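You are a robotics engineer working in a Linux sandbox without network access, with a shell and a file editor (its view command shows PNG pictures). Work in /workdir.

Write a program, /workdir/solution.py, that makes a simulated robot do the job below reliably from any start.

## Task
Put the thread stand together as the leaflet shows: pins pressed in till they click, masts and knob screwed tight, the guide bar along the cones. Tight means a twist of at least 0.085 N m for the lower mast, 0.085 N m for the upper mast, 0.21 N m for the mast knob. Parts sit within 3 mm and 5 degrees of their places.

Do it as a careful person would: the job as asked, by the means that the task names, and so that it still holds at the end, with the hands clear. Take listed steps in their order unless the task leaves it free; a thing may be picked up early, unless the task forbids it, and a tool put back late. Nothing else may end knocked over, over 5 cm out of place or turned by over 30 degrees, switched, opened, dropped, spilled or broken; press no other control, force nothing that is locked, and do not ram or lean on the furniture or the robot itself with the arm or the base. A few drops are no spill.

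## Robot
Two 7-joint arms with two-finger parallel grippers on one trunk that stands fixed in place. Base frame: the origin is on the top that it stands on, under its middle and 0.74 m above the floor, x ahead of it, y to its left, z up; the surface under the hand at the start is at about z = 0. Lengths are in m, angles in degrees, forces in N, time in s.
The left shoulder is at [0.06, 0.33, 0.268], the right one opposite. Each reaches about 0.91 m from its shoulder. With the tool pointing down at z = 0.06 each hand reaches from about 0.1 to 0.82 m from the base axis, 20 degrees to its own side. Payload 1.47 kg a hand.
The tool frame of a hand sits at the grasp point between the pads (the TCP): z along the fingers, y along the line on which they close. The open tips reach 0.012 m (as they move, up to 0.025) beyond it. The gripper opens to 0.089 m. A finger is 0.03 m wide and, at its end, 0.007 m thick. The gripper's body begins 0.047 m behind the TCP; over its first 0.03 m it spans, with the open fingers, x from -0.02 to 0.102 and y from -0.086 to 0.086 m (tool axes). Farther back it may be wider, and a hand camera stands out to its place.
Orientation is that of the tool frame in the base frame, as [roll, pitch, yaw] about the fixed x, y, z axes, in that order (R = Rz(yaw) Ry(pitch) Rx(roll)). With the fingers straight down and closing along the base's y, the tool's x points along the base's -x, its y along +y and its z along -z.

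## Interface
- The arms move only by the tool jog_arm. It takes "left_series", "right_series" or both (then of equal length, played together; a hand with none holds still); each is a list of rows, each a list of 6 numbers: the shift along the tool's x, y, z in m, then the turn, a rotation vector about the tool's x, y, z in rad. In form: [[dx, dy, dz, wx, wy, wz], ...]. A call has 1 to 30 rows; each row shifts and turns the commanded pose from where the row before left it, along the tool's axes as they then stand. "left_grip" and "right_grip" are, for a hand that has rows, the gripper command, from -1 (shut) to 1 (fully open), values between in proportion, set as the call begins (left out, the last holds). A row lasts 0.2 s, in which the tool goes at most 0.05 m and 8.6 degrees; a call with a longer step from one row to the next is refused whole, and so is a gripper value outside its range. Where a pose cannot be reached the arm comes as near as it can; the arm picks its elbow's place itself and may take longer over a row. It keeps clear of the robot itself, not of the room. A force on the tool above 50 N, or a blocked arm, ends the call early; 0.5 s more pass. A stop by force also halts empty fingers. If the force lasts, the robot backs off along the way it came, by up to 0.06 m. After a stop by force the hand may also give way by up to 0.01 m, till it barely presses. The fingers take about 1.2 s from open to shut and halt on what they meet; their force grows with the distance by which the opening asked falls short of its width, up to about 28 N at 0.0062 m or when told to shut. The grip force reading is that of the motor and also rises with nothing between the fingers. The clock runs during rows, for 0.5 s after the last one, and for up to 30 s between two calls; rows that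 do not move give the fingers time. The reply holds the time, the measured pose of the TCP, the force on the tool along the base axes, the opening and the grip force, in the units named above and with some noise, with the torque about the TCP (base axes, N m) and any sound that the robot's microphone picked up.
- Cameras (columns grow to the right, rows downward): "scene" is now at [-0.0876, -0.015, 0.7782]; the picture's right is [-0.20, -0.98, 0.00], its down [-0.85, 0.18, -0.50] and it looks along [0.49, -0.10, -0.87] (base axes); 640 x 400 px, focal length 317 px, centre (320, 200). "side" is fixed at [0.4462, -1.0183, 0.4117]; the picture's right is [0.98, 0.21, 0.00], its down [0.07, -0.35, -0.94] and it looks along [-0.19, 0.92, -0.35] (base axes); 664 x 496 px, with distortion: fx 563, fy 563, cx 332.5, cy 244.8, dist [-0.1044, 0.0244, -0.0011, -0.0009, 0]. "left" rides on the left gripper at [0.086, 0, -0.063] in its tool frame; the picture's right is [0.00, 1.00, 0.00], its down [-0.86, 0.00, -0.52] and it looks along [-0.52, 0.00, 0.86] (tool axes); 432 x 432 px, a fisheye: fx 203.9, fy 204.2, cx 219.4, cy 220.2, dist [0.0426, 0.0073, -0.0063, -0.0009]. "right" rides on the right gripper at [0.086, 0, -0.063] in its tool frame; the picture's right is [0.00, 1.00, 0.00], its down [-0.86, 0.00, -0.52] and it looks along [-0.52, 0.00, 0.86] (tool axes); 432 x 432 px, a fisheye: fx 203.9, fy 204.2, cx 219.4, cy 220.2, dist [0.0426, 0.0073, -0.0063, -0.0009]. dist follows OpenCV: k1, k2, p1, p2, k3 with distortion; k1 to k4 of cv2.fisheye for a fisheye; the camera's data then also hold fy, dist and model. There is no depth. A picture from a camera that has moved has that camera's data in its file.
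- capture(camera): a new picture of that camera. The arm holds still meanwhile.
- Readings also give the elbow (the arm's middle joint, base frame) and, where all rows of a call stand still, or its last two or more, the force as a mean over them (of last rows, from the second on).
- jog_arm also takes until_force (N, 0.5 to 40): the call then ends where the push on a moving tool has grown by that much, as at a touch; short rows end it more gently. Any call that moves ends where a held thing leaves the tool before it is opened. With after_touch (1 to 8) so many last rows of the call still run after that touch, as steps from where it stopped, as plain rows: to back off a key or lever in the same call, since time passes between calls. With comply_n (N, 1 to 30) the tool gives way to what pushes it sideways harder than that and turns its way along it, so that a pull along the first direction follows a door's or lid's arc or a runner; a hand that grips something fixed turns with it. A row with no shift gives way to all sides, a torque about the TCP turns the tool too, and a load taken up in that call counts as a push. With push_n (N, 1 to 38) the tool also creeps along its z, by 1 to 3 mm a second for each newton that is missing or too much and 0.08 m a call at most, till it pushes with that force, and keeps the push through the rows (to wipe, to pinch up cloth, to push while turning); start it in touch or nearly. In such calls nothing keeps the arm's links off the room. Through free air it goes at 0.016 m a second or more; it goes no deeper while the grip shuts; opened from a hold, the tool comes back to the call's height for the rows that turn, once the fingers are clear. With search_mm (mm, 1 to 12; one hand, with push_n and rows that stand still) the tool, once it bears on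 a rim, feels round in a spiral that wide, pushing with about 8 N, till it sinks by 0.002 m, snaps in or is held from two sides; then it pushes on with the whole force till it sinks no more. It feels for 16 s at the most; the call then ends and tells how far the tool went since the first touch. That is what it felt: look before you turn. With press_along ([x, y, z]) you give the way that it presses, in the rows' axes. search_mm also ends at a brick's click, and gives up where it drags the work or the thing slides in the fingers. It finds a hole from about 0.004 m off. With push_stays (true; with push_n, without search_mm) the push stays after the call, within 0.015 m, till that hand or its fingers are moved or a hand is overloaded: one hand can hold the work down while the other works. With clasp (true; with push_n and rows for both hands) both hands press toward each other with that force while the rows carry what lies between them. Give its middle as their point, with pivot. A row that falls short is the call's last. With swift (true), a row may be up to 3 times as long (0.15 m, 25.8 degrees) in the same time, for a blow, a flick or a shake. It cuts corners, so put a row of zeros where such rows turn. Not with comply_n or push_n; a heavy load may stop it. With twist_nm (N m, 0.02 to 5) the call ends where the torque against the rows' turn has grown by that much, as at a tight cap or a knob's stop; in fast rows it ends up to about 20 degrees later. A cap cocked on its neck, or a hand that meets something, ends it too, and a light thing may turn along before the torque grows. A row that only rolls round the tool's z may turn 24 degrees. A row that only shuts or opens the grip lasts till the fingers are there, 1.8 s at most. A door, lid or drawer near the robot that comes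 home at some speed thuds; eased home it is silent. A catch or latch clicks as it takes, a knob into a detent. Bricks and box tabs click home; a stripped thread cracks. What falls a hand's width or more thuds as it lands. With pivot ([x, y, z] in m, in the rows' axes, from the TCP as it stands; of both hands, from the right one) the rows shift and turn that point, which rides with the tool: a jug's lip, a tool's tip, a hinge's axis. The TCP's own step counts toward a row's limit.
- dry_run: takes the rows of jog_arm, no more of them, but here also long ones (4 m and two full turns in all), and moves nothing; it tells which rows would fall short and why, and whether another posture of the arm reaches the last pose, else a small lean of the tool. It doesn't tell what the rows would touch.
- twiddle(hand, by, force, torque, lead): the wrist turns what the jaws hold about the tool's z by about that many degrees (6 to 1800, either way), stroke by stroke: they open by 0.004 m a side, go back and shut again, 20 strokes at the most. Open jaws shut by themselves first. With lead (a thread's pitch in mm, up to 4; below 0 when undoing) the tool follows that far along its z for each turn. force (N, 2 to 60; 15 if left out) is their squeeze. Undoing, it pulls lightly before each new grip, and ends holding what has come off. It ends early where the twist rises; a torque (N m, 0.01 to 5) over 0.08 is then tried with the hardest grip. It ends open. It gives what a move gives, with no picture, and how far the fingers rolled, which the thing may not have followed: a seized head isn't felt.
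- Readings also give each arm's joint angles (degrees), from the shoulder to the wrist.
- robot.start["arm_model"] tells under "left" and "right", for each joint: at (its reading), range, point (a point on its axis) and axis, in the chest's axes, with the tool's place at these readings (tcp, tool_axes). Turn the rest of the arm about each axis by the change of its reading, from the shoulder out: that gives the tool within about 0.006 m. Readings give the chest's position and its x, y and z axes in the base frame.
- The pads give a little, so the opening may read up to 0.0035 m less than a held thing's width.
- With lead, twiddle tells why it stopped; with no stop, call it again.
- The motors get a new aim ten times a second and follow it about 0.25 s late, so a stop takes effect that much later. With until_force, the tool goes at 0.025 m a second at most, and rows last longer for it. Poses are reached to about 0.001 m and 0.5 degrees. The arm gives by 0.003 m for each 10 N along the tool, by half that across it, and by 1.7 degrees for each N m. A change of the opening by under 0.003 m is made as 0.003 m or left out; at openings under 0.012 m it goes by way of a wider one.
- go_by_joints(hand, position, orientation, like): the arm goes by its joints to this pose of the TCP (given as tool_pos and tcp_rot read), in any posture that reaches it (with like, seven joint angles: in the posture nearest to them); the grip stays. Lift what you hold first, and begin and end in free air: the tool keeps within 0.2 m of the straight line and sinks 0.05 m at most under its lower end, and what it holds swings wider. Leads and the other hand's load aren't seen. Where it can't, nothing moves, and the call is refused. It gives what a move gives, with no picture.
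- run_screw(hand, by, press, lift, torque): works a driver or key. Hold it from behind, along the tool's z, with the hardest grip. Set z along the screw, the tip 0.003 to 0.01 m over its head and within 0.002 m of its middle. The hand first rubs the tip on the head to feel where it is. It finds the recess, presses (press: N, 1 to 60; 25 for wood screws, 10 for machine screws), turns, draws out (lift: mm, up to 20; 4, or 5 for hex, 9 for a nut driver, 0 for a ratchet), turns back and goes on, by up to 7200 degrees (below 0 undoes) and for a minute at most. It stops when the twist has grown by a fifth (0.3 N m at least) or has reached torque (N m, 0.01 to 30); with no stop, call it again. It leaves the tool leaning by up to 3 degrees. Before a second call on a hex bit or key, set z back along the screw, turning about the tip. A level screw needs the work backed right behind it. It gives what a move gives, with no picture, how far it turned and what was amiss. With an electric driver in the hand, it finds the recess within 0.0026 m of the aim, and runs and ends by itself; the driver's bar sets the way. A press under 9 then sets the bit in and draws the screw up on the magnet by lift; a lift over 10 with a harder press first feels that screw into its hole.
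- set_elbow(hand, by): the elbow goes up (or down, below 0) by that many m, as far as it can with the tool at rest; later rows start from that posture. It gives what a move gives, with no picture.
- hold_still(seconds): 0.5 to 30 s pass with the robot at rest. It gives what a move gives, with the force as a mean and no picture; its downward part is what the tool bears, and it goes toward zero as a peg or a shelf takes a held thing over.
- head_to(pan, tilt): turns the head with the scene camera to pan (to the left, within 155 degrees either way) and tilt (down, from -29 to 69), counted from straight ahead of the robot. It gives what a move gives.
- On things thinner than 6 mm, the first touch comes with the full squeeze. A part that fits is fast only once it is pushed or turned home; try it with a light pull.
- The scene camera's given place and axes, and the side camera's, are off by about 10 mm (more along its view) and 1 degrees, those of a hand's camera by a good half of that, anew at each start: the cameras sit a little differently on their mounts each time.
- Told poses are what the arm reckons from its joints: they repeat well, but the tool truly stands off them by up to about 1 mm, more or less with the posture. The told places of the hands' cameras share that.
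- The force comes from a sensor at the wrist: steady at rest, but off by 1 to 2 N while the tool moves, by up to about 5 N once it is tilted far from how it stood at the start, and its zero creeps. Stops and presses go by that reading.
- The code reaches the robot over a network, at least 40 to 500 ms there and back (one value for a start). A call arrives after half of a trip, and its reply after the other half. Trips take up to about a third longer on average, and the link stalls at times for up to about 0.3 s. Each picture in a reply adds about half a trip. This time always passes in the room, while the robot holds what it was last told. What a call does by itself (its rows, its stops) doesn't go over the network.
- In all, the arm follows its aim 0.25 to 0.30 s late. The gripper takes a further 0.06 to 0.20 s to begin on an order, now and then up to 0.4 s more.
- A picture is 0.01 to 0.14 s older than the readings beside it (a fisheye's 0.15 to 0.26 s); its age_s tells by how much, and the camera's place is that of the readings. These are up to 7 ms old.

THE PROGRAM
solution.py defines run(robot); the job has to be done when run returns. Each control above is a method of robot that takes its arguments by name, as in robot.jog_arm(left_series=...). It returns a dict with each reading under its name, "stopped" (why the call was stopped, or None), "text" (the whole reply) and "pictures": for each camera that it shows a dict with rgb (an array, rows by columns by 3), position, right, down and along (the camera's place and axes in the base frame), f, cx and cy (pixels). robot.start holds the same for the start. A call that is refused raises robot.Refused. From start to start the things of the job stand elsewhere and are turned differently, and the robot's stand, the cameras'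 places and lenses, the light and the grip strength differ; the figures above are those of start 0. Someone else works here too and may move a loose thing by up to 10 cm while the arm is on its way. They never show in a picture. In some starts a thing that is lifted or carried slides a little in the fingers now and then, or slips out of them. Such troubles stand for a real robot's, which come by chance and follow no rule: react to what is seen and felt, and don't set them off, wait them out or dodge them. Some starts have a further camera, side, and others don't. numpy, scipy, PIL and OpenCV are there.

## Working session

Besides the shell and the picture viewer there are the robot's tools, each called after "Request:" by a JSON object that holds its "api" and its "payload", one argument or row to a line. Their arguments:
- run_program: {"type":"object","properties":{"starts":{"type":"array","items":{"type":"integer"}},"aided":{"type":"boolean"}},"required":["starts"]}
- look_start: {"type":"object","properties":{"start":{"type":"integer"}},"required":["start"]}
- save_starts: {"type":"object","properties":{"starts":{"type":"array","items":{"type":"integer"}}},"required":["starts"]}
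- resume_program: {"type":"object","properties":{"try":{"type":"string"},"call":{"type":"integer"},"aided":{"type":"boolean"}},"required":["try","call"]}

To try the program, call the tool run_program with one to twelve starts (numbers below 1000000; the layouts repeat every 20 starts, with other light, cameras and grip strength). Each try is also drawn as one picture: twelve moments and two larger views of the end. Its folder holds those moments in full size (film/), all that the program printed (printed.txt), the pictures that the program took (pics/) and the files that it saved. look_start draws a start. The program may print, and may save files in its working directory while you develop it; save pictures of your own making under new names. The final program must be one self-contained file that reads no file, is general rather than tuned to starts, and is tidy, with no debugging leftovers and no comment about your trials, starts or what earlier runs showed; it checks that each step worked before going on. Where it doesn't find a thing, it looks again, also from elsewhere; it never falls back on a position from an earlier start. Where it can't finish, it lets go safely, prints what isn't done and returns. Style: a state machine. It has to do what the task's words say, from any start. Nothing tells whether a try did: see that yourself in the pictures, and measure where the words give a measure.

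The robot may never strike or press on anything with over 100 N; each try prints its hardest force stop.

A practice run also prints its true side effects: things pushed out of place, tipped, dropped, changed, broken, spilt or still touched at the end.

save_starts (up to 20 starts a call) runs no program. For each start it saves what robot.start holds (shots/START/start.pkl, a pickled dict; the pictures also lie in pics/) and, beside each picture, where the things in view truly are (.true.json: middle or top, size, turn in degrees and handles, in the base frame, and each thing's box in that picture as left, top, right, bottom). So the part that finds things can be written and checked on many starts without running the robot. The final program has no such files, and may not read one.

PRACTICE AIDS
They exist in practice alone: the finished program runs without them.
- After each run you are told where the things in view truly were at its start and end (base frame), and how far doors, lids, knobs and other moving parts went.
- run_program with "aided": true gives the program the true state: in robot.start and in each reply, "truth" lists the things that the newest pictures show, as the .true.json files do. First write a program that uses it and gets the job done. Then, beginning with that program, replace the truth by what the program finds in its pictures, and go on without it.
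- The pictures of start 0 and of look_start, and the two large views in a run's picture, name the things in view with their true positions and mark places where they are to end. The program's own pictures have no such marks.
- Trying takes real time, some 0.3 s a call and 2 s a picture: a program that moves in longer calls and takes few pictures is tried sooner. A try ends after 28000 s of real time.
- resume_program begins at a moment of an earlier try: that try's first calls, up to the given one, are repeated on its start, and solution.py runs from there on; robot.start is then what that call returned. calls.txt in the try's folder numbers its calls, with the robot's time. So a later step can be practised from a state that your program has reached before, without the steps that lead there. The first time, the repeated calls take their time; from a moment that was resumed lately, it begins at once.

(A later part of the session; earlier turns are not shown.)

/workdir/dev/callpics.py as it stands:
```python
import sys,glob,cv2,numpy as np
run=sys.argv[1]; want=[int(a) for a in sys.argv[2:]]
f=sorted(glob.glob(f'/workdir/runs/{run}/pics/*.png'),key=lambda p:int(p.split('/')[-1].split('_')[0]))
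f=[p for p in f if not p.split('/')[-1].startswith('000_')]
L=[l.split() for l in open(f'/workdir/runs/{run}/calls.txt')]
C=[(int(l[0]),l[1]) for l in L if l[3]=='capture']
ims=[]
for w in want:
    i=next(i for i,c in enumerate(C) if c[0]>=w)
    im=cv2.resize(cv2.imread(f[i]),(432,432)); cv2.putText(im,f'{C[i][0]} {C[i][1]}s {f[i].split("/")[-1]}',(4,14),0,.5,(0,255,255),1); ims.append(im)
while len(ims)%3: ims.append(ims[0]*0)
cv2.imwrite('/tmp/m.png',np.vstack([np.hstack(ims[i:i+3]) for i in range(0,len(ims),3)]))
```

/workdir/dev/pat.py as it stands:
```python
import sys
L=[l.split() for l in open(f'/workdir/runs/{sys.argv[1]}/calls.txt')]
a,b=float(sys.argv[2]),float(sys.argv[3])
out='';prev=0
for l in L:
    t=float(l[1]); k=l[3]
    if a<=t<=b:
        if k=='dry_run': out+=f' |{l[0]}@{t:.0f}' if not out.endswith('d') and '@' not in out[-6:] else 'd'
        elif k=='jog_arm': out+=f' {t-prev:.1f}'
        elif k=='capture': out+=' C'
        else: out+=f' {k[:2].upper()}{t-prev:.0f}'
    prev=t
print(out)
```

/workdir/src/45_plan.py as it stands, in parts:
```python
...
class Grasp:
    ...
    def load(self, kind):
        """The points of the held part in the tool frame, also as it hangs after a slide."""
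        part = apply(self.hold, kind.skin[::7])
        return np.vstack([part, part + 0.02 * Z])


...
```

Request:
{"api": "run_program", "payload": {
  "starts": [108,109,111,112,116,153,120,125]
}}

```text
start 108: the program ran to its end; ended at 1543 s after 633 calls; force stops 0; side effects: none; picture: runs/038_start108/film.png
truly, at the start (base frame, m): thread stand base middle [0.279, -0.146, 0.017], turned -56.0 degrees; cone holder middle [-0.076, 0.08, 0.018], turned 149.0 degrees; quilting thread cone middle [0.641, -0.251, 0.022], turned -66.0 degrees; cone holder middle [0.098, 0.057, 0.026], turned -56.0 degrees; quilting thread cone middle [0.649, -0.489, 0.022], turned 25.0 degrees; cone holder middle [0.131, -0.012, 0.026], turned -56.0 degrees; quilting thread cone middle [0.486, -0.245, 0.058], turned -56.0 degrees; stand pincushion middle [0.18, 0.034, 0.027], turned -97.0 degrees; guide bar middle [0.399, -0.416, 0.022], turned -56.0 degrees; cone pin middle [0.169, 0.184, 0.053], turned -56.0 degrees; cone pin middle [0.206, 0.13, 0.053], turned -56.0 degrees; cone pin middle [0.242, 0.077, 0.053], turned -56.0 degrees; lower mast middle [0.409, -0.306, 0.067], turned -56.0 degrees; upper mast middle [0.505, -0.446, 0.06], turned -56.0 degrees; mast knob middle [0.455, -0.377, 0.019], turned -56.0 degrees; thread stand leaflet middle [0.499, 0.031, 0.133], turned -59.0 degrees
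truly, at the end (base frame, m): thread stand base middle [0.279, -0.146, 0.017], turned -56.0 degrees; cone holder middle [0.299, -0.237, 0.041], turned -109.0 degrees; quilting thread cone middle [0.202, -0.098, 0.076], turned -168.0 degrees; cone holder middle [0.25, -0.167, 0.041], turned -104.0 degrees; quilting thread cone middle [0.251, -0.166, 0.076], turned -109.0 degrees; cone holder middle [0.202, -0.096, 0.041], turned -78.0 degrees; quilting thread cone middle [0.3, -0.237, 0.076], turned -37.0 degrees; stand pincushion middle [0.359, -0.191, 0.039], turned -94.0 degrees; guide bar middle [0.317, -0.121, 0.209], turned -55.0 degrees; cone pin middle [0.298, -0.236, 0.051], turned 22.0 degrees; cone pin middle [0.251, -0.166, 0.051], turned -67.0 degrees; cone pin middle [0.203, -0.096, 0.051], turned -65.0 degrees; lower mast middle [0.317, -0.121, 0.079], turned -21.0 degrees; upper mast middle [0.317, -0.121, 0.172], turned -5.0 degrees; mast knob middle [0.317, -0.121, 0.224], turned -31.0 degrees
Setback with the right holder: the part is not where it was
The thread stand is together.

start 109: the program ran to its end; ended at 1479 s after 551 calls; force stops 0; side effects: none; picture: runs/038_start109/film.png
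truly, at the start (base frame, m): thread stand base middle [0.25, 0.034, 0.017], turned -84.0 degrees; cone holder middle [0.041, 0.431, 0.018], turned -82.0 degrees; quilting thread cone middle [0.396, -0.242, 0.058], turned -84.0 degrees; cone holder middle [0.221, 0.335, 0.026], turned 21.0 degrees; quilting thread cone middle [0.398, -0.445, 0.022], turned 8.0 degrees; cone holder middle [0.181, 0.223, 0.026], turned -84.0 degrees; quilting thread cone middle [0.386, -0.15, 0.058], turned -84.0 degrees; stand pincushion middle [0.255, 0.237, 0.027], turned -64.0 degrees; guide bar middle [0.229, -0.26, 0.022], turned -84.0 degrees; cone pin middle [0.307, 0.377, 0.053], turned -84.0 degrees; cone pin middle [0.314, 0.313, 0.053], turned -84.0 degrees; cone pin middle [0.321, 0.248, 0.053], turned -84.0 degrees; lower mast middle [0.289, -0.168, 0.067], turned -84.0 degrees; upper mast middle [0.308, -0.337, 0.06], turned -84.0 degrees; mast knob middle [0.28, -0.424, 0.011], turned -3.0 degrees; thread stand leaflet middle [0.507, 0.135, 0.133], turned -85.0 degrees
truly, at the end (base frame, m): thread stand base middle [0.25, 0.034, 0.017], turned -84.0 degrees; cone holder middle [0.225, -0.054, 0.041], turned 119.0 degrees; quilting thread cone middle [0.206, 0.114, 0.076], turned -87.0 degrees; cone holder middle [0.215, 0.03, 0.041], turned -51.0 degrees; quilting thread cone middle [0.215, 0.028, 0.076], turned 166.0 degrees; cone holder middle [0.206, 0.114, 0.041], turned -104.0 degrees; quilting thread cone middle [0.225, -0.055, 0.077], turned -60.0 degrees; stand pincushion middle [0.298, -0.043, 0.039], turned -79.0 degrees; guide bar middle [0.295, 0.039, 0.209], turned -84.0 degrees; cone pin middle [0.224, -0.054, 0.051], turned -169.0 degrees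; cone pin middle [0.215, 0.03, 0.051], turned -137.0 degrees; cone pin middle [0.206, 0.115, 0.051], turned -122.0 degrees; lower mast middle [0.295, 0.039, 0.079], turned -63.0 degrees; upper mast middle [0.295, 0.039, 0.172], turned -31.0 degrees; mast knob middle [0.295, 0.039, 0.224], turned 66.0 degrees; pin board middle [0.244, 0.305, 0.011], turned -84.0 degrees
Setback with the pincushion: the part is not where it was
Setback with the pincushion: the part is not in its place
The thread stand is together.

start 111: the program ran to its end; ended at 1137 s after 411 calls; force stops 0; side effects: none; picture: runs/038_start111/film.png
truly, at the start (base frame, m): thread stand base middle [0.279, -0.027, 0.017], turned -82.0 degrees; cone holder middle [0.214, 0.397, 0.018], turned 39.0 degrees; quilting thread cone middle [0.466, -0.279, 0.058], turned -165.0 degrees; cone holder middle [0.282, 0.188, 0.026], turned 47.0 degrees; quilting thread cone middle [0.486, -0.393, 0.058], turned -51.0 degrees; cone holder middle [0.205, 0.159, 0.026], turned -82.0 degrees; quilting thread cone middle [0.466, -0.112, 0.022], turned 8.0 degrees; stand pincushion middle [0.254, 0.322, 0.027], turned -166.0 degrees; guide bar middle [0.269, -0.322, 0.022], turned -82.0 degrees; cone pin middle [0.325, 0.318, 0.053], turned -82.0 degrees; cone pin middle [0.334, 0.254, 0.053], turned -82.0 degrees; cone pin middle [0.344, 0.189, 0.053], turned -82.0 degrees; lower mast middle [0.326, -0.228, 0.067], turned -82.0 degrees; upper mast middle [0.35, -0.396, 0.06], turned -82.0 degrees; mast knob middle [0.336, -0.312, 0.019], turned -82.0 degrees; thread stand leaflet middle [0.576, 0.003, 0.133], turned -80.0 degrees
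truly, at the end (base frame, m): thread stand base middle [0.279, -0.027, 0.017], turned -82.0 degrees; cone holder middle [0.256, -0.116, 0.041], turned -18.0 degrees; quilting thread cone middle [0.234, 0.051, 0.076], turned -114.0 degrees; cone holder middle [0.245, -0.032, 0.041], turned 18.0 degrees; quilting thread cone middle [0.246, -0.034, 0.076], turned 18.0 degrees; cone holder middle [0.232, 0.052, 0.041], turned -73.0 degrees; quilting thread cone middle [0.256, -0.116, 0.076], turned -18.0 degrees; stand pincushion middle [0.331, -0.103, 0.039], turned -177.0 degrees; guide bar middle [0.324, -0.021, 0.209], turned -81.0 degrees; cone pin middle [0.257, -0.117, 0.051], turned -135.0 degrees; cone pin middle [0.245, -0.033, 0.051], turned -146.0 degrees; cone pin middle [0.233, 0.052, 0.051], turned -112.0 degrees; lower mast middle [0.324, -0.021, 0.079], turned -71.0 degrees; upper mast middle [0.324, -0.021, 0.172], turned -12.0 degrees; mast knob middle [0.324, -0.021, 0.224], turned -54.0 degrees; cone board middle [0.356, -0.309, 0.011], turned -82.0 degrees
Setback with the middle holder: the part is not where it was
Setback with the lower mast: the part is not where it was
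Setback with the yellow cone: the part is not in its place
The thread stand is together.

start 112: the program ran to its end; ended at 1104 s after 364 calls; force stops 0; side effects: none; picture: runs/038_start112/film.png
truly, at the start (base frame, m): thread stand base middle [0.285, -0.159, 0.017], turned -93.0 degrees; cone holder middle [0.11, 0.233, 0.018], turned -75.0 degrees; quilting thread cone middle [0.463, -0.46, 0.05], turned 109.0 degrees; cone holder middle [0.334, 0.186, 0.026], turned 170.0 degrees; quilting thread cone middle [0.371, -0.654, 0.022], turned 7.0 degrees; cone holder middle [0.307, 0.014, 0.026], turned 172.0 degrees; quilting thread cone middle [0.416, -0.369, 0.058], turned 177.0 degrees; stand pincushion middle [0.444, 0.014, 0.023], turned -48.0 degrees; guide bar middle [0.217, -0.445, 0.022], turned -93.0 degrees; cone pin middle [0.397, 0.171, 0.053], turned -93.0 degrees; cone pin middle [0.394, 0.106, 0.053], turned -93.0 degrees; cone pin middle [0.391, 0.041, 0.053], turned -93.0 degrees; lower mast middle [0.291, -0.364, 0.067], turned -93.0 degrees; upper mast middle [0.282, -0.534, 0.06], turned -93.0 degrees; mast knob middle [0.277, -0.609, 0.011], turned 118.0 degrees; thread stand leaflet middle [0.595, -0.165, 0.133], turned -93.0 degrees
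truly, at the end (base frame, m): thread stand base middle [0.285, -0.159, 0.017], turned -93.0 degrees; cone holder middle [0.246, -0.242, 0.041], turned 20.0 degrees; quilting thread cone middle [0.254, -0.074, 0.077], turned 180.0 degrees; cone holder middle [0.25, -0.156, 0.041], turned 126.0 degrees; quilting thread cone middle [0.25, -0.154, 0.076], turned -144.0 degrees; cone holder middle [0.254, -0.073, 0.041], turned 152.0 degrees; quilting thread cone middle [0.245, -0.243, 0.076], turned -159.0 degrees; stand pincushion middle [0.321, -0.243, 0.039], turned -125.0 degrees; guide bar middle [0.331, -0.161, 0.209], turned 87.0 degrees; cone pin middle [0.246, -0.242, 0.051], turned -143.0 degrees; cone pin middle [0.25, -0.157, 0.051], turned -96.0 degrees; cone pin middle [0.255, -0.072, 0.051], turned -108.0 degrees; lower mast middle [0.33, -0.161, 0.079], turned -52.0 degrees; upper mast middle [0.33, -0.161, 0.172], turned -19.0 degrees; mast knob middle [0.33, -0.161, 0.224], turned -174.0 degrees; cone board middle [0.305, -0.45, 0.011], turned -93.0 degrees
The thread stand is together.

start 116: the program ran to its end; ended at 1144 s after 375 calls; force stops 0; side effects: none; picture: runs/038_start116/film.png
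truly, at the start (base frame, m): thread stand base middle [0.259, 0.134, 0.017], turned -103.0 degrees; cone holder middle [0.18, 0.467, 0.018], turned 179.0 degrees; quilting thread cone middle [0.34, -0.162, 0.058], turned -168.0 degrees; cone holder middle [0.284, 0.405, 0.026], turned -103.0 degrees; quilting thread cone middle [0.299, -0.291, 0.058], turned -71.0 degrees; cone holder middle [0.256, 0.334, 0.026], turned -103.0 degrees; quilting thread cone middle [0.35, -0.069, 0.058], turned 6.0 degrees; stand pincushion middle [0.344, 0.374, 0.027], turned -147.0 degrees; guide bar middle [0.144, -0.138, 0.022], turned -103.0 degrees; cone pin middle [0.425, 0.44, 0.053], turned -103.0 degrees; cone pin middle [0.41, 0.377, 0.053], turned -103.0 degrees; cone pin middle [0.396, 0.313, 0.053], turned -103.0 degrees; lower mast middle [0.231, -0.07, 0.067], turned -103.0 degrees; upper mast middle [0.193, -0.236, 0.06], turned -103.0 degrees; mast knob middle [0.204, -0.188, 0.019], turned -163.0 degrees; thread stand leaflet middle [0.552, 0.064, 0.133], turned -105.0 degrees
truly, at the end (base frame, m): thread stand base middle [0.259, 0.134, 0.017], turned -103.0 degrees; cone holder middle [0.206, 0.059, 0.041], turned 88.0 degrees; quilting thread cone middle [0.243, 0.224, 0.076], turned -137.0 degrees; cone holder middle [0.244, 0.224, 0.041], turned -157.0 degrees; quilting thread cone middle [0.224, 0.14, 0.076], turned -50.0 degrees; cone holder middle [0.225, 0.141, 0.041], turned -152.0 degrees; quilting thread cone middle [0.207, 0.059, 0.076], turned -2.0 degrees; stand pincushion middle [0.281, 0.045, 0.039], turned 154.0 degrees; guide bar middle [0.302, 0.123, 0.209], turned -103.0 degrees; cone pin middle [0.206, 0.059, 0.051], turned -177.0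 degrees; cone pin middle [0.225, 0.142, 0.051], turned -164.0 degrees; cone pin middle [0.243, 0.225, 0.051], turned -129.0 degrees; lower mast middle [0.303, 0.124, 0.079], turned -69.0 degrees; upper mast middle [0.303, 0.124, 0.172], turned -111.0 degrees; mast knob middle [0.303, 0.124, 0.224], turned -150.0 degrees; pin board middle [0.342, 0.392, 0.011], turned -103.0 degrees
The thread stand is together.

start 153: the program ran to its end; ended at 1167 s after 401 calls; force stops 0; side effects: none; picture: runs/038_start153/film.png
truly, at the start (base frame, m): thread stand base middle [0.266, -0.101, 0.017], turned -89.0 degrees; cone holder middle [0.168, 0.33, 0.018], turned -56.0 degrees; quilting thread cone middle [0.511, -0.421, 0.022], turned -100.0 degrees; cone holder middle [0.226, 0.169, 0.026], turned -89.0 degrees; quilting thread cone middle [0.491, -0.525, 0.022], turned -125.0 degrees; cone holder middle [0.215, 0.093, 0.026], turned -89.0 degrees; quilting thread cone middle [0.4, -0.275, 0.058], turned 88.0 degrees; stand pincushion middle [0.304, 0.097, 0.027], turned 84.0 degrees; guide bar middle [0.218, -0.392, 0.022], turned -89.0 degrees; cone pin middle [0.355, 0.236, 0.053], turned -89.0 degrees; cone pin middle [0.356, 0.171, 0.053], turned -89.0 degrees; cone pin middle [0.357, 0.106, 0.053], turned -89.0 degrees; lower mast middle [0.286, -0.305, 0.067], turned -89.0 degrees; upper mast middle [0.289, -0.475, 0.06], turned -89.0 degrees; mast knob middle [0.224, -0.555, 0.011], turned 165.0 degrees; thread stand leaflet middle [0.575, -0.1, 0.133], turned -95.0 degrees
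truly, at the end (base frame, m): thread stand base middle [0.266, -0.101, 0.017], turned -89.0 degrees; cone holder middle [0.232, -0.186, 0.041], turned 69.0 degrees; quilting thread cone middle [0.229, -0.017, 0.076], turned 122.0 degrees; cone holder middle [0.231, -0.102, 0.041], turned -108.0 degrees; quilting thread cone middle [0.231, -0.102, 0.076], turned 79.0 degrees; cone holder middle [0.229, -0.017, 0.041], turned -103.0 degrees; quilting thread cone middle [0.233, -0.188, 0.077], turned 114.0 degrees; stand pincushion middle [0.307, -0.183, 0.039], turned 55.0 degrees; guide bar middle [0.311, -0.1, 0.209], turned 91.0 degrees; cone pin middle [0.232, -0.187, 0.051], turned -120.0 degrees; cone pin middle [0.231, -0.102, 0.051], turned -134.0 degrees; cone pin middle [0.23, -0.017, 0.051], turned -118.0 degrees; lower mast middle [0.311, -0.1, 0.079], turned -55.0 degrees; upper mast middle [0.311, -0.1, 0.172], turned -10.0 degrees; mast knob middle [0.311, -0.1, 0.224], turned -127.0 degrees; cone board middle [0.306, -0.39, 0.011], turned -89.0 degrees
The thread stand is together.

start 120: the program ran to its end; ended at 1673 s after 591 calls; force stops 0; side effects: none; picture: runs/038_start120/film.png
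truly, at the start (base frame, m): thread stand base middle [0.253, -0.08, 0.017], turned -97.0 degrees; cone holder middle [0.216, 0.298, 0.026], turned 168.0 degrees; quilting thread cone middle [0.348, -0.398, 0.058], turned 82.0 degrees; cone holder middle [0.311, 0.224, 0.026], turned -171.0 degrees; quilting thread cone middle [0.428, -0.514, 0.022], turned 87.0 degrees; cone holder middle [0.389, 0.052, 0.023], turned -25.0 degrees; quilting thread cone middle [0.424, -0.206, 0.022], turned -34.0 degrees; stand pincushion middle [0.254, 0.099, 0.027], turned -133.0 degrees; guide bar middle [0.166, -0.361, 0.022], turned -97.0 degrees; cone pin middle [0.387, 0.242, 0.053], turned -97.0 degrees; cone pin middle [0.379, 0.177, 0.053], turned -97.0 degrees; cone pin middle [0.371, 0.113, 0.053], turned -97.0 degrees; lower mast middle [0.245, -0.285, 0.067], turned -97.0 degrees; upper mast middle [0.225, -0.454, 0.06], turned -97.0 degrees; mast knob middle [0.233, -0.339, 0.019], turned 171.0 degrees; thread stand leaflet middle [0.56, -0.139, 0.133], turned -94.0 degrees
truly, at the end (base frame, m): thread stand base middle [0.253, -0.079, 0.017], turned -97.0 degrees; cone holder middle [0.208, -0.159, 0.041], turned 136.0 degrees; quilting thread cone middle [0.228, 0.008, 0.076], turned 162.0 degrees; cone holder middle [0.218, -0.075, 0.041], turned 125.0 degrees; quilting thread cone middle [0.219, -0.076, 0.076], turned 35.0 degrees; cone holder middle [0.229, 0.009, 0.041], turned -17.0 degrees; quilting thread cone middle [0.21, -0.158, 0.076], turned -89.0 degrees; stand pincushion middle [0.283, -0.165, 0.039], turned -147.0 degrees; guide bar middle [0.321, 0.056, 0.028], turned -105.0 degrees; cone pin middle [0.208, -0.16, 0.051], turned -147.0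 degrees; cone pin middle [0.218, -0.075, 0.051], turned -133.0 degrees; cone pin middle [0.228, 0.009, 0.051], turned -121.0 degrees; lower mast middle [0.298, -0.085, 0.079], turned -61.0 degrees; upper mast middle [0.298, -0.085, 0.172], turned -8.0 degrees; mast knob middle [0.233, -0.339, 0.019], turned 171.0 degrees; cone board middle [0.253, -0.372, 0.011], turned -97.0 degrees
Setback with the upper mast: the thread does not tighten
Setback with the guide bar: the part is not in its place
Not done: guide bar, knob (no guide bar is to be seen)

start 125: the program ran to its end; ended at 1337 s after 429 calls; force stops 0; side effects: none; picture: runs/038_start125/film.png
truly, at the start (base frame, m): thread stand base middle [0.293, -0.127, 0.017], turned -87.0 degrees; cone holder middle [0.094, 0.215, 0.018], turned -134.0 degrees; quilting thread cone middle [0.404, -0.418, 0.058], turned -114.0 degrees; cone holder middle [0.242, 0.14, 0.026], turned -87.0 degrees; quilting thread cone middle [0.541, -0.577, 0.022], turned 46.0 degrees; cone holder middle [0.397, 0.03, 0.024], turned -84.0 degrees; quilting thread cone middle [0.506, -0.404, 0.05], turned -123.0 degrees; stand pincushion middle [0.29, 0.212, 0.027], turned -175.0 degrees; guide bar middle [0.257, -0.42, 0.022], turned -87.0 degrees; cone pin middle [0.368, 0.213, 0.053], turned -87.0 degrees; cone pin middle [0.371, 0.148, 0.053], turned -87.0 degrees; cone pin middle [0.375, 0.083, 0.053], turned -87.0 degrees; lower mast middle [0.322, -0.331, 0.067], turned -87.0 degrees; upper mast middle [0.332, -0.501, 0.06], turned -87.0 degrees; mast knob middle [0.302, -0.428, 0.019], turned -169.0 degrees; cone board middle [0.344, -0.415, 0.011], turned -87.0 degrees
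truly, at the end (base frame, m): thread stand base middle [0.293, -0.128, 0.017], turned -87.0 degrees; cone holder middle [0.262, -0.215, 0.041], turned -79.0 degrees; quilting thread cone middle [0.253, -0.046, 0.077], turned -49.0 degrees; cone holder middle [0.257, -0.13, 0.042], turned -116.0 degrees; quilting thread cone middle [0.257, -0.13, 0.077], turned -71.0 degrees; cone holder middle [0.253, -0.044, 0.041], turned -94.0 degrees; quilting thread cone middle [0.263, -0.216, 0.077], turned -80.0 degrees; stand pincushion middle [0.337, -0.207, 0.039], turned 143.0 degrees; guide bar middle [0.337, -0.125, 0.209], turned 93.0 degrees; cone pin middle [0.263, -0.215, 0.051], turned -125.0 degrees; cone pin middle [0.258, -0.13, 0.052], turned -125.0 degrees; cone pin middle [0.253, -0.045, 0.051], turned -117.0 degrees; lower mast middle [0.337, -0.125, 0.079], turned -52.0 degrees; upper mast middle [0.337, -0.125, 0.172], turned -15.0 degrees; mast knob middle [0.337, -0.125, 0.224], turned -124.0 degrees; cone board middle [0.345, -0.415, 0.011], turned -87.0 degrees
Setback with the yellow cone: the part does not go on
Setback with the yellow cone: stopped in row 5 (right hand): the arm was blocked (hand on something outside); the commanded pose is now the measured one
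The thread stand is together.
```

```bash
cd /workdir; python dev/pat.py 038_start120 680 1420; echo; python dev/pat.py 038_start116 380 1200; echo; python dev/pat.py 038_start125 560 900
```

```text
 5.6 1.3 C 1.1 2.7 2.0 2.0 6.3 C 3.9 3.8 1.2 1.3 1.3 1.4 1.3 0.9 1.4 1.5 C |307@715 6.5 |309@722dd 3.3 C 1.1 3.9 1.5 2.1 4.9 C 3.2 1.4 1.6 TW42 0.9 TW63 0.9 TW32 0.9 TW30 0.9 TW32 0.8 TW32 0.8 TW32 0.9 TW32 0.8 TW32 0.9 TW32 0.9 1.5 1.0 |345@1117ddddddddddddddd 7.8 2.5 C |364@1130 2.1 C |367@1133 4.3 C |370@1138ddddd 4.9 GO9 |378@1157 6.3 0.9 4.3 1.5 TW50 0.9 TW15 1.4 4.7 1.3 1.6 C |391@1245 6.7 1.3 |394@1253 5.0 C |397@1258 4.3 C |400@1263 4.2 C |403@1268dddd 7.5 2.5 C 1.4 2.3 1.5 2.1 6.7 2.3 C 3.2 1.5 5.7 1.9 1.3 1.5 C |425@1311 4.3 C |428@1316 4.2 C |431@1320 4.3 C |434@1325 1.9 C |437@1328 4.3 C |440@1332 4.2 C |443@1345 1.8 C |446@1347 4.3 C |449@1352 4.3 C |452@1366 2.1 C |455@1368 4.3 C |458@1373 4.3 C |461@1387 2.8 C |464@1390 4.3 C |467@1395 4.3 C |470@1408 3.5 C |473@1412 4.2 C |476@1416

 3.5 C 1.4 2.8 2.3 2.2 4.5 C 3.6 1.2 1.4 1.7 C |184@404 3.0 C 1.6 4.4 1.6 2.2 3.8 C 4.1 1.4 TW51 1.0 TW60 1.4 2.4 1.4 1.8 C |203@547 3.8 C 1.4 4.2 2.2 2.2 4.5 C 3.7 4.1 1.4 1.4 1.4 1.4 1.4 1.0 1.5 1.8 C |223@586 4.2 C 1.4 4.3 2.1 2.2 4.4 C 3.7 4.1 1.5 1.4 1.4 1.5 1.5 1.0 1.4 1.8 C |243@626 3.1 C 2.2 4.3 2.9 2.2 3.2 C 4.0 4.0 1.4 1.4 1.5 1.4 1.4 1.0 1.6 1.8 C |263@666 5.4 GO2 |266@674 4.4 C 1.3 4.4 1.6 2.2 4.2 C 3.9 2.0 1.4 1.9 |279@702 5.9 |281@708 5.2 C 1.3 4.4 1.6 TW51 1.0 TW50 1.6 2.9 1.4 1.9 C |295@832 3.4 C |298@836 4.4 C |301@841 4.5 C |304@846dd 7.0 C 1.8 2.6 1.8 2.3 4.4 C 4.3 2.1 1.4 1.7 C |320@878 5.7 |322@884 7.7 1.0 C |326@894 4.4 C |329@898 4.5 C |332@906 3.6 |334@911dd 7.2 1.5 C 1.3 2.4 1.6 2.2 4.2 C 3.5 1.6 8.7 1.4 TW44 1.6 C 1.5 TW53 1.6 C 1.5 TW61 1.6 4.0 1.4 1.6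 C |364@1123 2.8 C |367@1126 4.4 C |370@1131 4.4 C |373@1137 4.4 GO2

 1.5 1.9 C |208@564 4.2 |210@569 3.9 C 1.7 4.2 2.3 2.2 4.7 C 4.0 4.1 1.5 1.4 1.6 1.5 1.5 1.3 1.5 1.8 C |230@610 6.5 C |233@617 4.5 C |236@623 4.5 C |239@634ddd 5.3 C 1.6 3.5 2.2 2.4 6.7 C 4.1 2.8 17.5 2.3 |255@685 5.9 C |258@691 4.5 C |261@697 4.4 C 6.7 C 3.9 2.8 7.0 1.9 4.4 2.3 1.7 |273@733 6.0 C |276@740 4.5 C |279@745 4.5 C |282@757 2.1 C |285@760 4.4 C |288@765 4.5 C |291@776 6.5 |293@783 7.3 C 1.4 4.3 2.3 2.5 3.5 C 3.9 4.2 1.5 1.5 1.4 1.5 1.5 1.3 1.5 2.5 C |313@827 6.1 GO4 |316@838 4.5 C 1.7 4.2 2.2 2.4 3.9 C 3.9 4.0 1.4 1.5 1.4 1.5 1.5 1.1 1.5 1.8 C |336@878 4.9 |338@884 3.5 C 1.5 4.5 1.8 2.3
```

```bash
cd /workdir && python dev/callpics.py 038_start120 311 316 362 389 408 415 423 426 441
```

```text
(no output)
```

View /tmp/m.png

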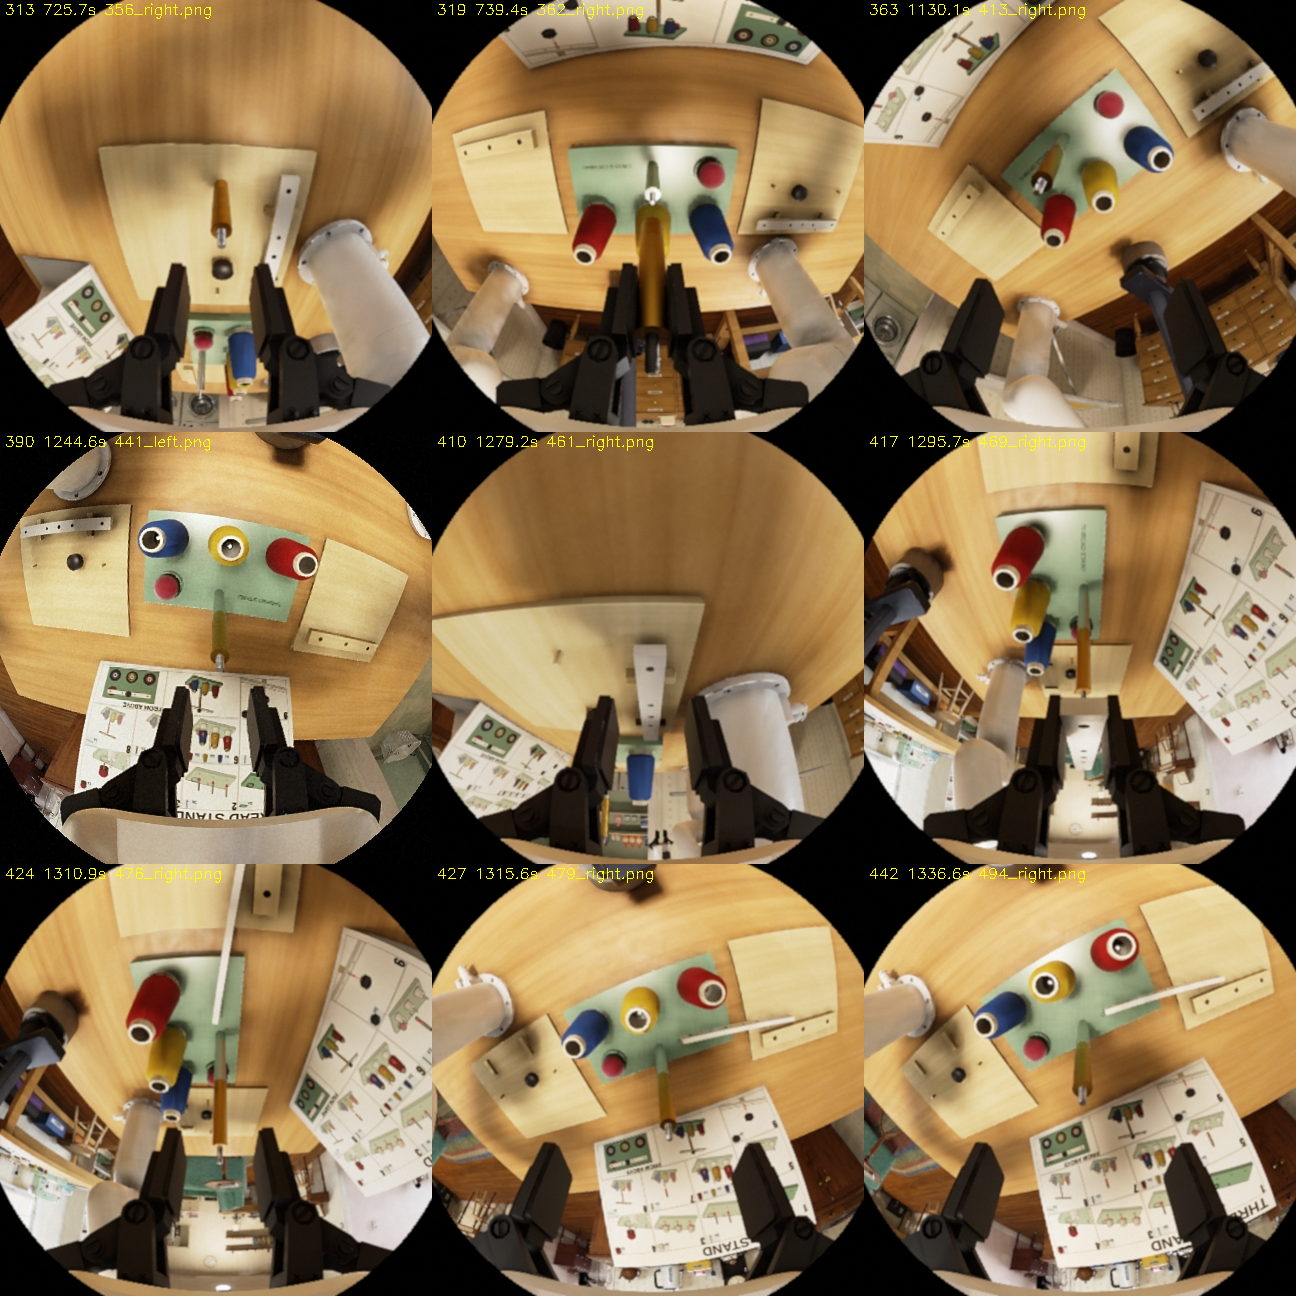

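```bash
cd /workdir && cp -r src bak/src_038 && cp solution.py bak/solution_038.py && sed -n '125,175p' src/30_parts.py; grep -n "BAR" src/*.py | grep -v "^src/60" | cut -c1-170; sed -n 1,200p dev/spy.py | cut -c1-220
```

```text
           spots=tuple(Spot(8, 6, (x, 0)) for x in (-90, -30, 0, 30, 90)), tilts=(0,), perch=0.018, round=False)
KNOB = Kind("knob", black, (Drum((0, 18), (6, 18)), Drum((6, 30), (18, 30), (20, 20), (21, 6))),
            spots=(Spot(0, 6, side=-1),), tilts=(0, 85, 180))
SLAB = Kind("base", green, (Box((-125, 125), (-75, 75), (19.8, 20)),),
            spots=tuple(Spot(20, 8.5, 1000 * hole) for hole in HOLES), round=False)
PIN_BOARD, CONE_BOARD = (Kind("board", pale, (Box((-x, x), (-y, y), (0, 8)),), round=False)
                         for x, y in ((110, 110), (130, 120)))
LEAFLET = Kind("leaflet", white, (Box((-210, 210), (-0.5, 0.5), (0, 300)),), tilts=(30,), round=False)


@dataclass(eq=False)
class Thing:
    kind: Kind
    pose: np.ndarray
    score: float = 0.0
    views: tuple = ()  # those it was found in

    @property
    def centre(self):
        return apply(self.pose, self.kind.middle)

    @property
    def tilt(self):
        return between(self.pose[:3, 2], Z)

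    @property
    def lying(self):
        return 30 < self.tilt < 150

    @property
    def colour(self):
        return grey if self.kind.colour is steel and self.lying else self.kind.colour

    @property
    def bottom(self):
        return float(apply(self.pose, self.kind.corners)[:, 2].min())

    def distance(self, points):
        local = apply(inverse(self.pose), points)
        return np.min([solid.distance(local) for solid in self.kind.solids], axis=0)


def ground(points, supports):
    """The height of the table, a board or the base under each point, or close beside it."""
    height = np.zeros(len(points))
    for support in supports:
        corner = support.kind.corners.max(axis=0)
        over = np.all(np.abs(apply(inverse(support.pose), points)[:, :2]) < corner[:2] + 0.002, axis=1)
        height = np.maximum(height, over * corner[2])
    return height

src/30_parts.py:124:BAR = Kind("guide bar", white, (Box((-105, 105), (-10, 10), (0, 8)),),
src/35_find.py:178:    rotation, upright = thing.pose[:3, :3], thing.tilt < (1.5 if kind is BAR else 5.0 if kind.size > 0.03 else 9.0)
src/35_find.py:205:        yaws = range(0, 360 if kind.round else 180, 6 if kind.thin or kind is BAR else 15)
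src/45_plan.py:75:               Step("guide bar", BAR, STUD, 0.223, 0.205, 0.205, [(x, 11) for x in (0, 28, -28, 36, -36, 86, -86)]),
src/50_cell.py:72:        obstacles, room = self.in_the_way(but), SWING if but and but.kind is BAR else 0.0
src/50_cell.py:214:            rough += search(kind, views, centre, reach, 0.004 if kind is BAR else BASE_TOP, tilts, self.could_be)
src/50_cell.py:217:                  for thing in distinct(found, 0.01)[:5] if kind is BAR or kind.thin and thing.lying]
src/50_cell.py:243:                                   (-1, CONE_BOARD, (*CONES, BAR, UPPER_MAST, KNOB, LOWER_MAST))):
src/50_cell.py:253:                      + [Thing(RESTS, bar.pose) for bar in self.loose if bar.kind is BAR])
import pickle as _pk, time as _tm, traceback as _tb
_run = run
_CFG = dict(stop_after=None, survey_only=False)
try: exec(open('/workdir/dev/cfg.py').read())
except FileNotFoundError: pass
def run(robot):
    log = open('log.txt', 'w'); rec = dict(pics=[], states=[]); t0 = _tm.time(); S = dict(clock=0., truth=robot.start.get('truth'), state='')
    def P(*a): print('%6.1f' % S['clock'], *a, file=log, flush=True)
    mm = lambda v: np.round(np.asarray(v, float) * 1000, 1).tolist()
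    names = {'pin': 'cone pin', 'holder': 'cone holder', 'pincushion': 'stand pincushion', 'knob': 'mast knob'}
    def versus(th):
        nm = names.get(th.kind.name, 'quilting thread cone' if 'cone' in th.kind.name else th.kind.name)
        c = [t for t in (S['truth'] or []) if t['name'] == nm]
        s = '%s %.2f at %s tilt %.0f' % (th.kind.name, th.score, mm(th.centre), th.tilt)
        if c:
            t = min(c, key=lambda t: np.linalg.norm(th.centre - t['centre'])); s += ' ERR %s truetilt %s' % (mm(th.centre - t['centre']), t['tilt'])
        return s
    if 'arm_model' not in robot.start: robot.start['arm_model'] = _pk.load(open('/workdir/shots/0/start.pkl', 'rb'))['arm_model']
    rec['ck'] = {}; rec['start'] = {k: v for k, v in robot.start.items() if k not in ('pictures', 'truth')}; rec['joints'] = []
    _CFG.update(S=S, rec=rec)
    class Proxy:
        start = robot.start; Refused = robot.Refused
        def __getattr__(s, name):
            def call(**k):
                try: r = getattr(robot, name)(**k)
                except robot.Refused as e: P('   REFUSED', name, str(e)[:200]); S['n'] = S.get('n', 0) + 1; raise
                S['clock'] = r.get('clock') or S['clock']; S['n'] = S.get('n', 0) + 1
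                if name == 'jog_arm': rec['joints'].append((S['clock'], r['left_joint angles'], r['right_joint angles']))
                if name == 'capture':
                    S['truth'] = r.get('truth') or S['truth']; p = dict(r['pictures'][k['camera']]); arm = [a for a in job.table.arms if a.name == k['camera']]
                    p.update(cam=k['camera'], truth=r.get('truth'), state=S['state'], step=job.step and job.step.name, clock=S['clock'])
                    if arm: p.update(tool=arm[0].pose, opening=arm[0].opening, hold=job.grasp and job.grasp.hold.copy(), part=job.part and job.part.pose.copy(), base=job.table.base, loose=[(t.kind.name, t.pose) for t in 
                    rec['pics'].append(p); P('   pic', len(rec['pics']) - 1, k['camera'], 'call', S['n'])
                elif name == 'dry_run':
                    if 'fall short' in r['text']: P('   dry:', r['text'][:150].replace('hand would fall short', '').replace('\n', ' '))
                else:
                    h = k.get('hand') or ('left' if 'left_series' in k else 'right'); o = {a: (b if not isinstance(b, list) else len(b)) for a, b in k.items() if a != 'hand'}
                    if name == 'go_by_joints': P('   GBJ', rec['joints'][-1][1 if h == 'left' else 2], '->', r[h + '_joint angles'])
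                    x = {a[:12]: str(b).replace('stopped in ','').replace(' hand)',')').replace('the force on the tool changed by as much as was asked','touch').split('; the comm')[0][:90] for a, b in r.items() if not (a
                    if name != 'head_to' and (x or len(o) > 1 or S['state'] == 'fasten') and (x or S['state'] not in ('survey', 'find')): P('   ', name[:3], h[0], ' '.join('%s=%s' % (a.split('_')[-1], round(b, 2)) for a,
                return r
            return call
    job = Job(Proxy())
    def hook(name):
        f = getattr(job, name)
        def g():
            S['state'] = name; t = _tm.process_time()
            if S['clock'] > _CFG.get('limit', 1e9): return State.STOP
            if name in ('next', 'find'):
                T = job.table; pl = lambda L: [(x.kind.name, x.pose, x.score) for x in L]
                rec['ck'][S.get('n', 0)] = dict(state=name, base=T.base, leaflet=T.leaflet.pose, boards=pl(T.boards), racks=pl(T.racks), loose=pl([x for x in T.loose if name == 'next' or x is not job.part]), done=[bool(x
            if name in _CFG.get('before', {}): _CFG['before'][name](job, P)
            P(name.upper(), job.step.name if job.step else '', 'call', S.get('n', 0))
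            try: r = f()
            except Setback as e: P('  SETBACK', e); S.setdefault('sb', []).append('%s/%s: %s' % (job.step and job.step.name, name, 'DROP' if 'left the tool' in str(e) else str(e)[-24:])); raise
            if name == 'survey':
                P('  base', mm(job.table.base[:2, 3]), round(bearing(job.table.base[:3, 0]), 2), 'boards', [(round(b.score, 2), mm(apply(inverse(job.table.base), b.centre)[:2])) for b in job.table.boards]); rec['base'] =
                S['truth'] = list({(t['name'], tuple(t['centre'])): t for p in rec['pics'] for t in p['truth'] or []}.values())
                for th in job.table.loose: P('  ', versus(th))
                if _CFG['survey_only']: return State.STOP
            if name == 'locate': P('  base', mm(job.table.base[:2, 3]), round(bearing(job.table.base[:3, 0]), 2))
            if name == 'find' and r is not State.STOP: P('  found', versus(job.part))
            if name in ('plan', 'replan'): P('  ' + ('ASIDE ' if not job.to_seat else '') + 'plan %s lean %.0f slant %.0f roll %.0f->%.0f w %.1f cost %.2f cpu %.1f' % (job.arm.name, job.grasp.lean, between(job.grasp.pose
            if name == 'next' and job.step and job.step.name == _CFG['stop_after']: return State.STOP
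            return r
        setattr(job, name, g)
    for st in State:
        if st is not State.STOP: hook(st.name.lower())
    _refine = globals()['refine']
    def spy_refine(th, views, *a, **k):
        r = _refine(th, views, *a, **k)
        import sys
        if sys._getframe(1).f_code.co_name in ('bring', 'check', 'review', 'sight', 'on_seat'): P('   fit:', versus(r), 'moved', mm(r.centre - th.centre), 'skew %.1f' % skew(r, job.table.base) if r.kind is BAR else '')
        return r
    globals()['refine'] = spy_refine
    try:
        if 'resume' in _CFG:
            R = _pk.load(open('/workdir/runs/%s/rec.pkl' % _CFG['resume'][0], 'rb')); c = R['ck'][_CFG['resume'][1]]; S['n'] = _CFG['resume'][1]
            robot.start['arm_model'] = R['start']['arm_model']; T = job.table = Table(job.robot); T.arms[0].readings.update(c['readings'])
            K = {k.name: k for k in (PIN, HOLDER, CUSHION, LOWER_MAST, UPPER_MAST, *CONES, BAR, KNOB, RACK, RESTS)}
            T.base = rec['base'] = c['base']; T.leaflet = Thing(EASEL, c['leaflet']); T.boards = [Thing(k, b[1]) for k, b in zip((PIN_BOARD, CONE_BOARD), c['boards'])]; rec['boards'] = [b.pose for b in T.boards]
            T.racks, T.loose = ([Thing(K[n], p, sc) for n, p, sc in c[key]] for key in ('racks', 'loose')); T.out = [a for a in T.arms if a.name in c['out']]
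            for a, (m, t) in zip(T.arms, c['cal']): a.mount, a.tint = m, t
            for st, d, ro in zip(job.steps, c['done'], c['rolled']):
                st.rolled = ro
                if d: st.part = Thing(st.kind, st.seat(T.base, st.home)); T.fitted.append(st.part)
            def first():
                if c['state'] == 'next': return State.NEXT
                job.next(); job.part = None; job.last_seen = c['last']; return State.FIND
            job.survey = first
        if 'script' in _CFG: _CFG['script'](job, P)
        else: job.run()
    except Exception: P(_tb.format_exc()); print(_tb.format_exc()[-400:])
    finally:
        rec['cal'] = {a.name: (rec.get('base'), a.mount, a.tint) for a in job.table.arms}; rec['leaflet'] = job.table.leaflet.pose
        rgb = [p.pop('rgb', None) for p in rec['pics']]
        for i in range(0, len(rgb), 40): _pk.dump(rgb[i:i + 40], open('rgb%02d.pkl' % (i // 40), 'wb'))
        _pk.dump(rec, open('rec.pkl', 'wb')); print('sim %.0f real %.0f cpu %.0f rss %.0f' % (S['clock'], _tm.time() - t0, _tm.process_time(), __import__('resource').getrusage(0).ru_maxrss / 1e3), '; '.join(S.get('sb', [
```

```bash
cd /workdir && cat > /tmp/h.py <<'E'
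import pickle,glob,numpy as np
for f in sorted(glob.glob('/workdir/runs/03[12]_start*/rec.pkl')+glob.glob('/workdir/runs/02[357]_start*/rec.pkl')):
    try: R=pickle.load(open(f,'rb'))
    except Exception: continue
    h=[p for p in R['pics'] if p['step']=='guide bar' and p['state']=='carry']
    if h: H=np.linalg.inv(h[0]['hold']); print(f[14:25],round(H[0,3]*1000),round(np.degrees(np.arccos(-H[2,2]))),end=' | ')
E
python /tmp/h.py; cat dev/plans.py | cut -c1-250; cat dev/cfg_drop.py | cut -c1-200 | head -30
```

```text
023_start11 -1 0 | 023_start15 -27 0 | 023_start2/ 0 0 | 023_start3/ -4 20 | 023_start4/ -4 20 | 023_start7/ -4 20 | 025_start0/ -90 20 | 025_start1/ -31 20 | 025_start15 -28 0 | 025_start19 -4 20 | 025_start5/ 28 0 | 027_start12 -4 20 | 027_start13 -4 20 | 027_start14 0 0 | 027_start18 3 20 | 027_start20 -90 20 | 027_start29 3 20 | 027_start30 -20 20 | 027_start6/ -3 20 | 031_start41 -7 35 | 031_start42 0 0 | 031_start46 -5 20 | 031_start47 -3 20 | 031_start51 -3 20 | 031_start52 -4 20 | 031_start56 27 1 | 032_start40 -91 20 | 032_start43 -7 35 | 032_start44 -31 20 | 032_start45 25 20 | 032_start48 -1 1 | 032_start49 3 20 | 032_start61 -7 35 | 032_start66 -3 20 | exec(open('/workdir/dev/off.py').read())
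def show(job,n=6,limit=400):
    T=job.table; print('part',job.part.kind.name,job.part.centre,'top bearing',round(bearing(job.part.pose[:3,2])),'tilt',round(job.part.tilt),'base',T.base[:2,3],round(bearing(T.base[:3,0])))
    pl=Planner(T,job.step,job.part,Lessons()); seen={}
    real=pl.reach
    def reach(cost,plan):
        tilt=between((plan.place@plan.grasp.hold)[:3,2],Z); key='seat' if plan.to_seat else 'up' if tilt<20 else 'lying'
        if len(seen.setdefault(key,[]))<n:
            ok=real(cost,plan); a=plan.arm
            seen[key].append(1); print('%-5s %5.1f ok %d %-5s lean %3.0f slant %2.0f->%2.0f roll %4.0f->%4.0f strain %.1f->%.1f crowd %.1f->%.1f at %s'%(key,cost,ok,a.name,plan.grasp.lean,between(plan.grasp.pose[:3,2],-Z),between(plan.place[:3,2],-Z)
        return False
    pl.reach=reach
    try: pl.from_table()
    except Setback: pass
ARGS=(0,)
if __name__=='__main__':
    job,R=restore(sys.argv[1],clock=float(sys.argv[2])); show(job,int(sys.argv[3]) if len(sys.argv)>3 else 4)
def _script(job, P):
    t = job.table; rng = np.random.default_rng(int(abs(job.robot.start['left_tool_pos'][0]) * 1e4))
    job.survey(); job.reviewed = True
    names = {'pin': 'cone pin', 'holder': 'cone holder', 'pincushion': 'stand pincushion', 'knob': 'mast knob'}
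    seen = []
    cap = job.robot.capture
    known = [th.centre for th in t.loose]
    order = [0, 1, 2, 3, 4, 6, 13, 7, 11, 12, 8 + int(rng.integers(3))]
    for i in order:
        for k, st in enumerate(job.steps): st.part = None if k == i else True
        try:
            state = job.next()
            if state is State.FIND and job.find() is State.STOP: continue
            job.plan()
            if not job.to_seat: continue
            job.pick(); arm, step = job.arm, job.step
            way = t.way(arm, arm.pose, job.over_seat(step.meets + job.HOVER), arm.cargo, job.part)
            u = rng.uniform(.1, .6); mid = way[0] @ twisted(step_between(way[0], way[1]) * u)
            try: arm.move(way[0], mid, exact=False); arm.move(way[1], opening=job.grasp.opening, exact=False, rest=5)
            except Setback as e: P('real drop', e)
            arm.cargo = arm.cargo[:0]; job.forget_part(); at = (arm.pose[:3, 3] + mid[:3, 3]) / 2; t.loose.append(Thing(step.kind, step.seat(t.base, step.meets)))
            nm = names.get(step.kind.name, 'quilting thread cone' if 'cone' in step.kind.name else step.kind.name)
            _CFG['S']['state'] = 'find'
            n0 = len(_CFG['rec']['pics']); t.views_of(at, 0.26)
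            T = [np.array(x['centre']) for p in _CFG['rec']['pics'][n0:] for x in p['truth'] if x['name'] == nm]
            T = [c for c in T if all(np.linalg.norm(c - o) > .006 for o in known)]
            P('DROPPED', step.name, 'from', np.round(at, 3), 'at', T[:1], 'dist', T and round(gap(T[0], at), 3))
            if T:
                known.append(T[0]); _CFG['rec']['pics'].append(dict(state='sep')); t.views_of(T[0] + rng.normal(0, .01, 3), 0.165)
            t.loose.pop()
```

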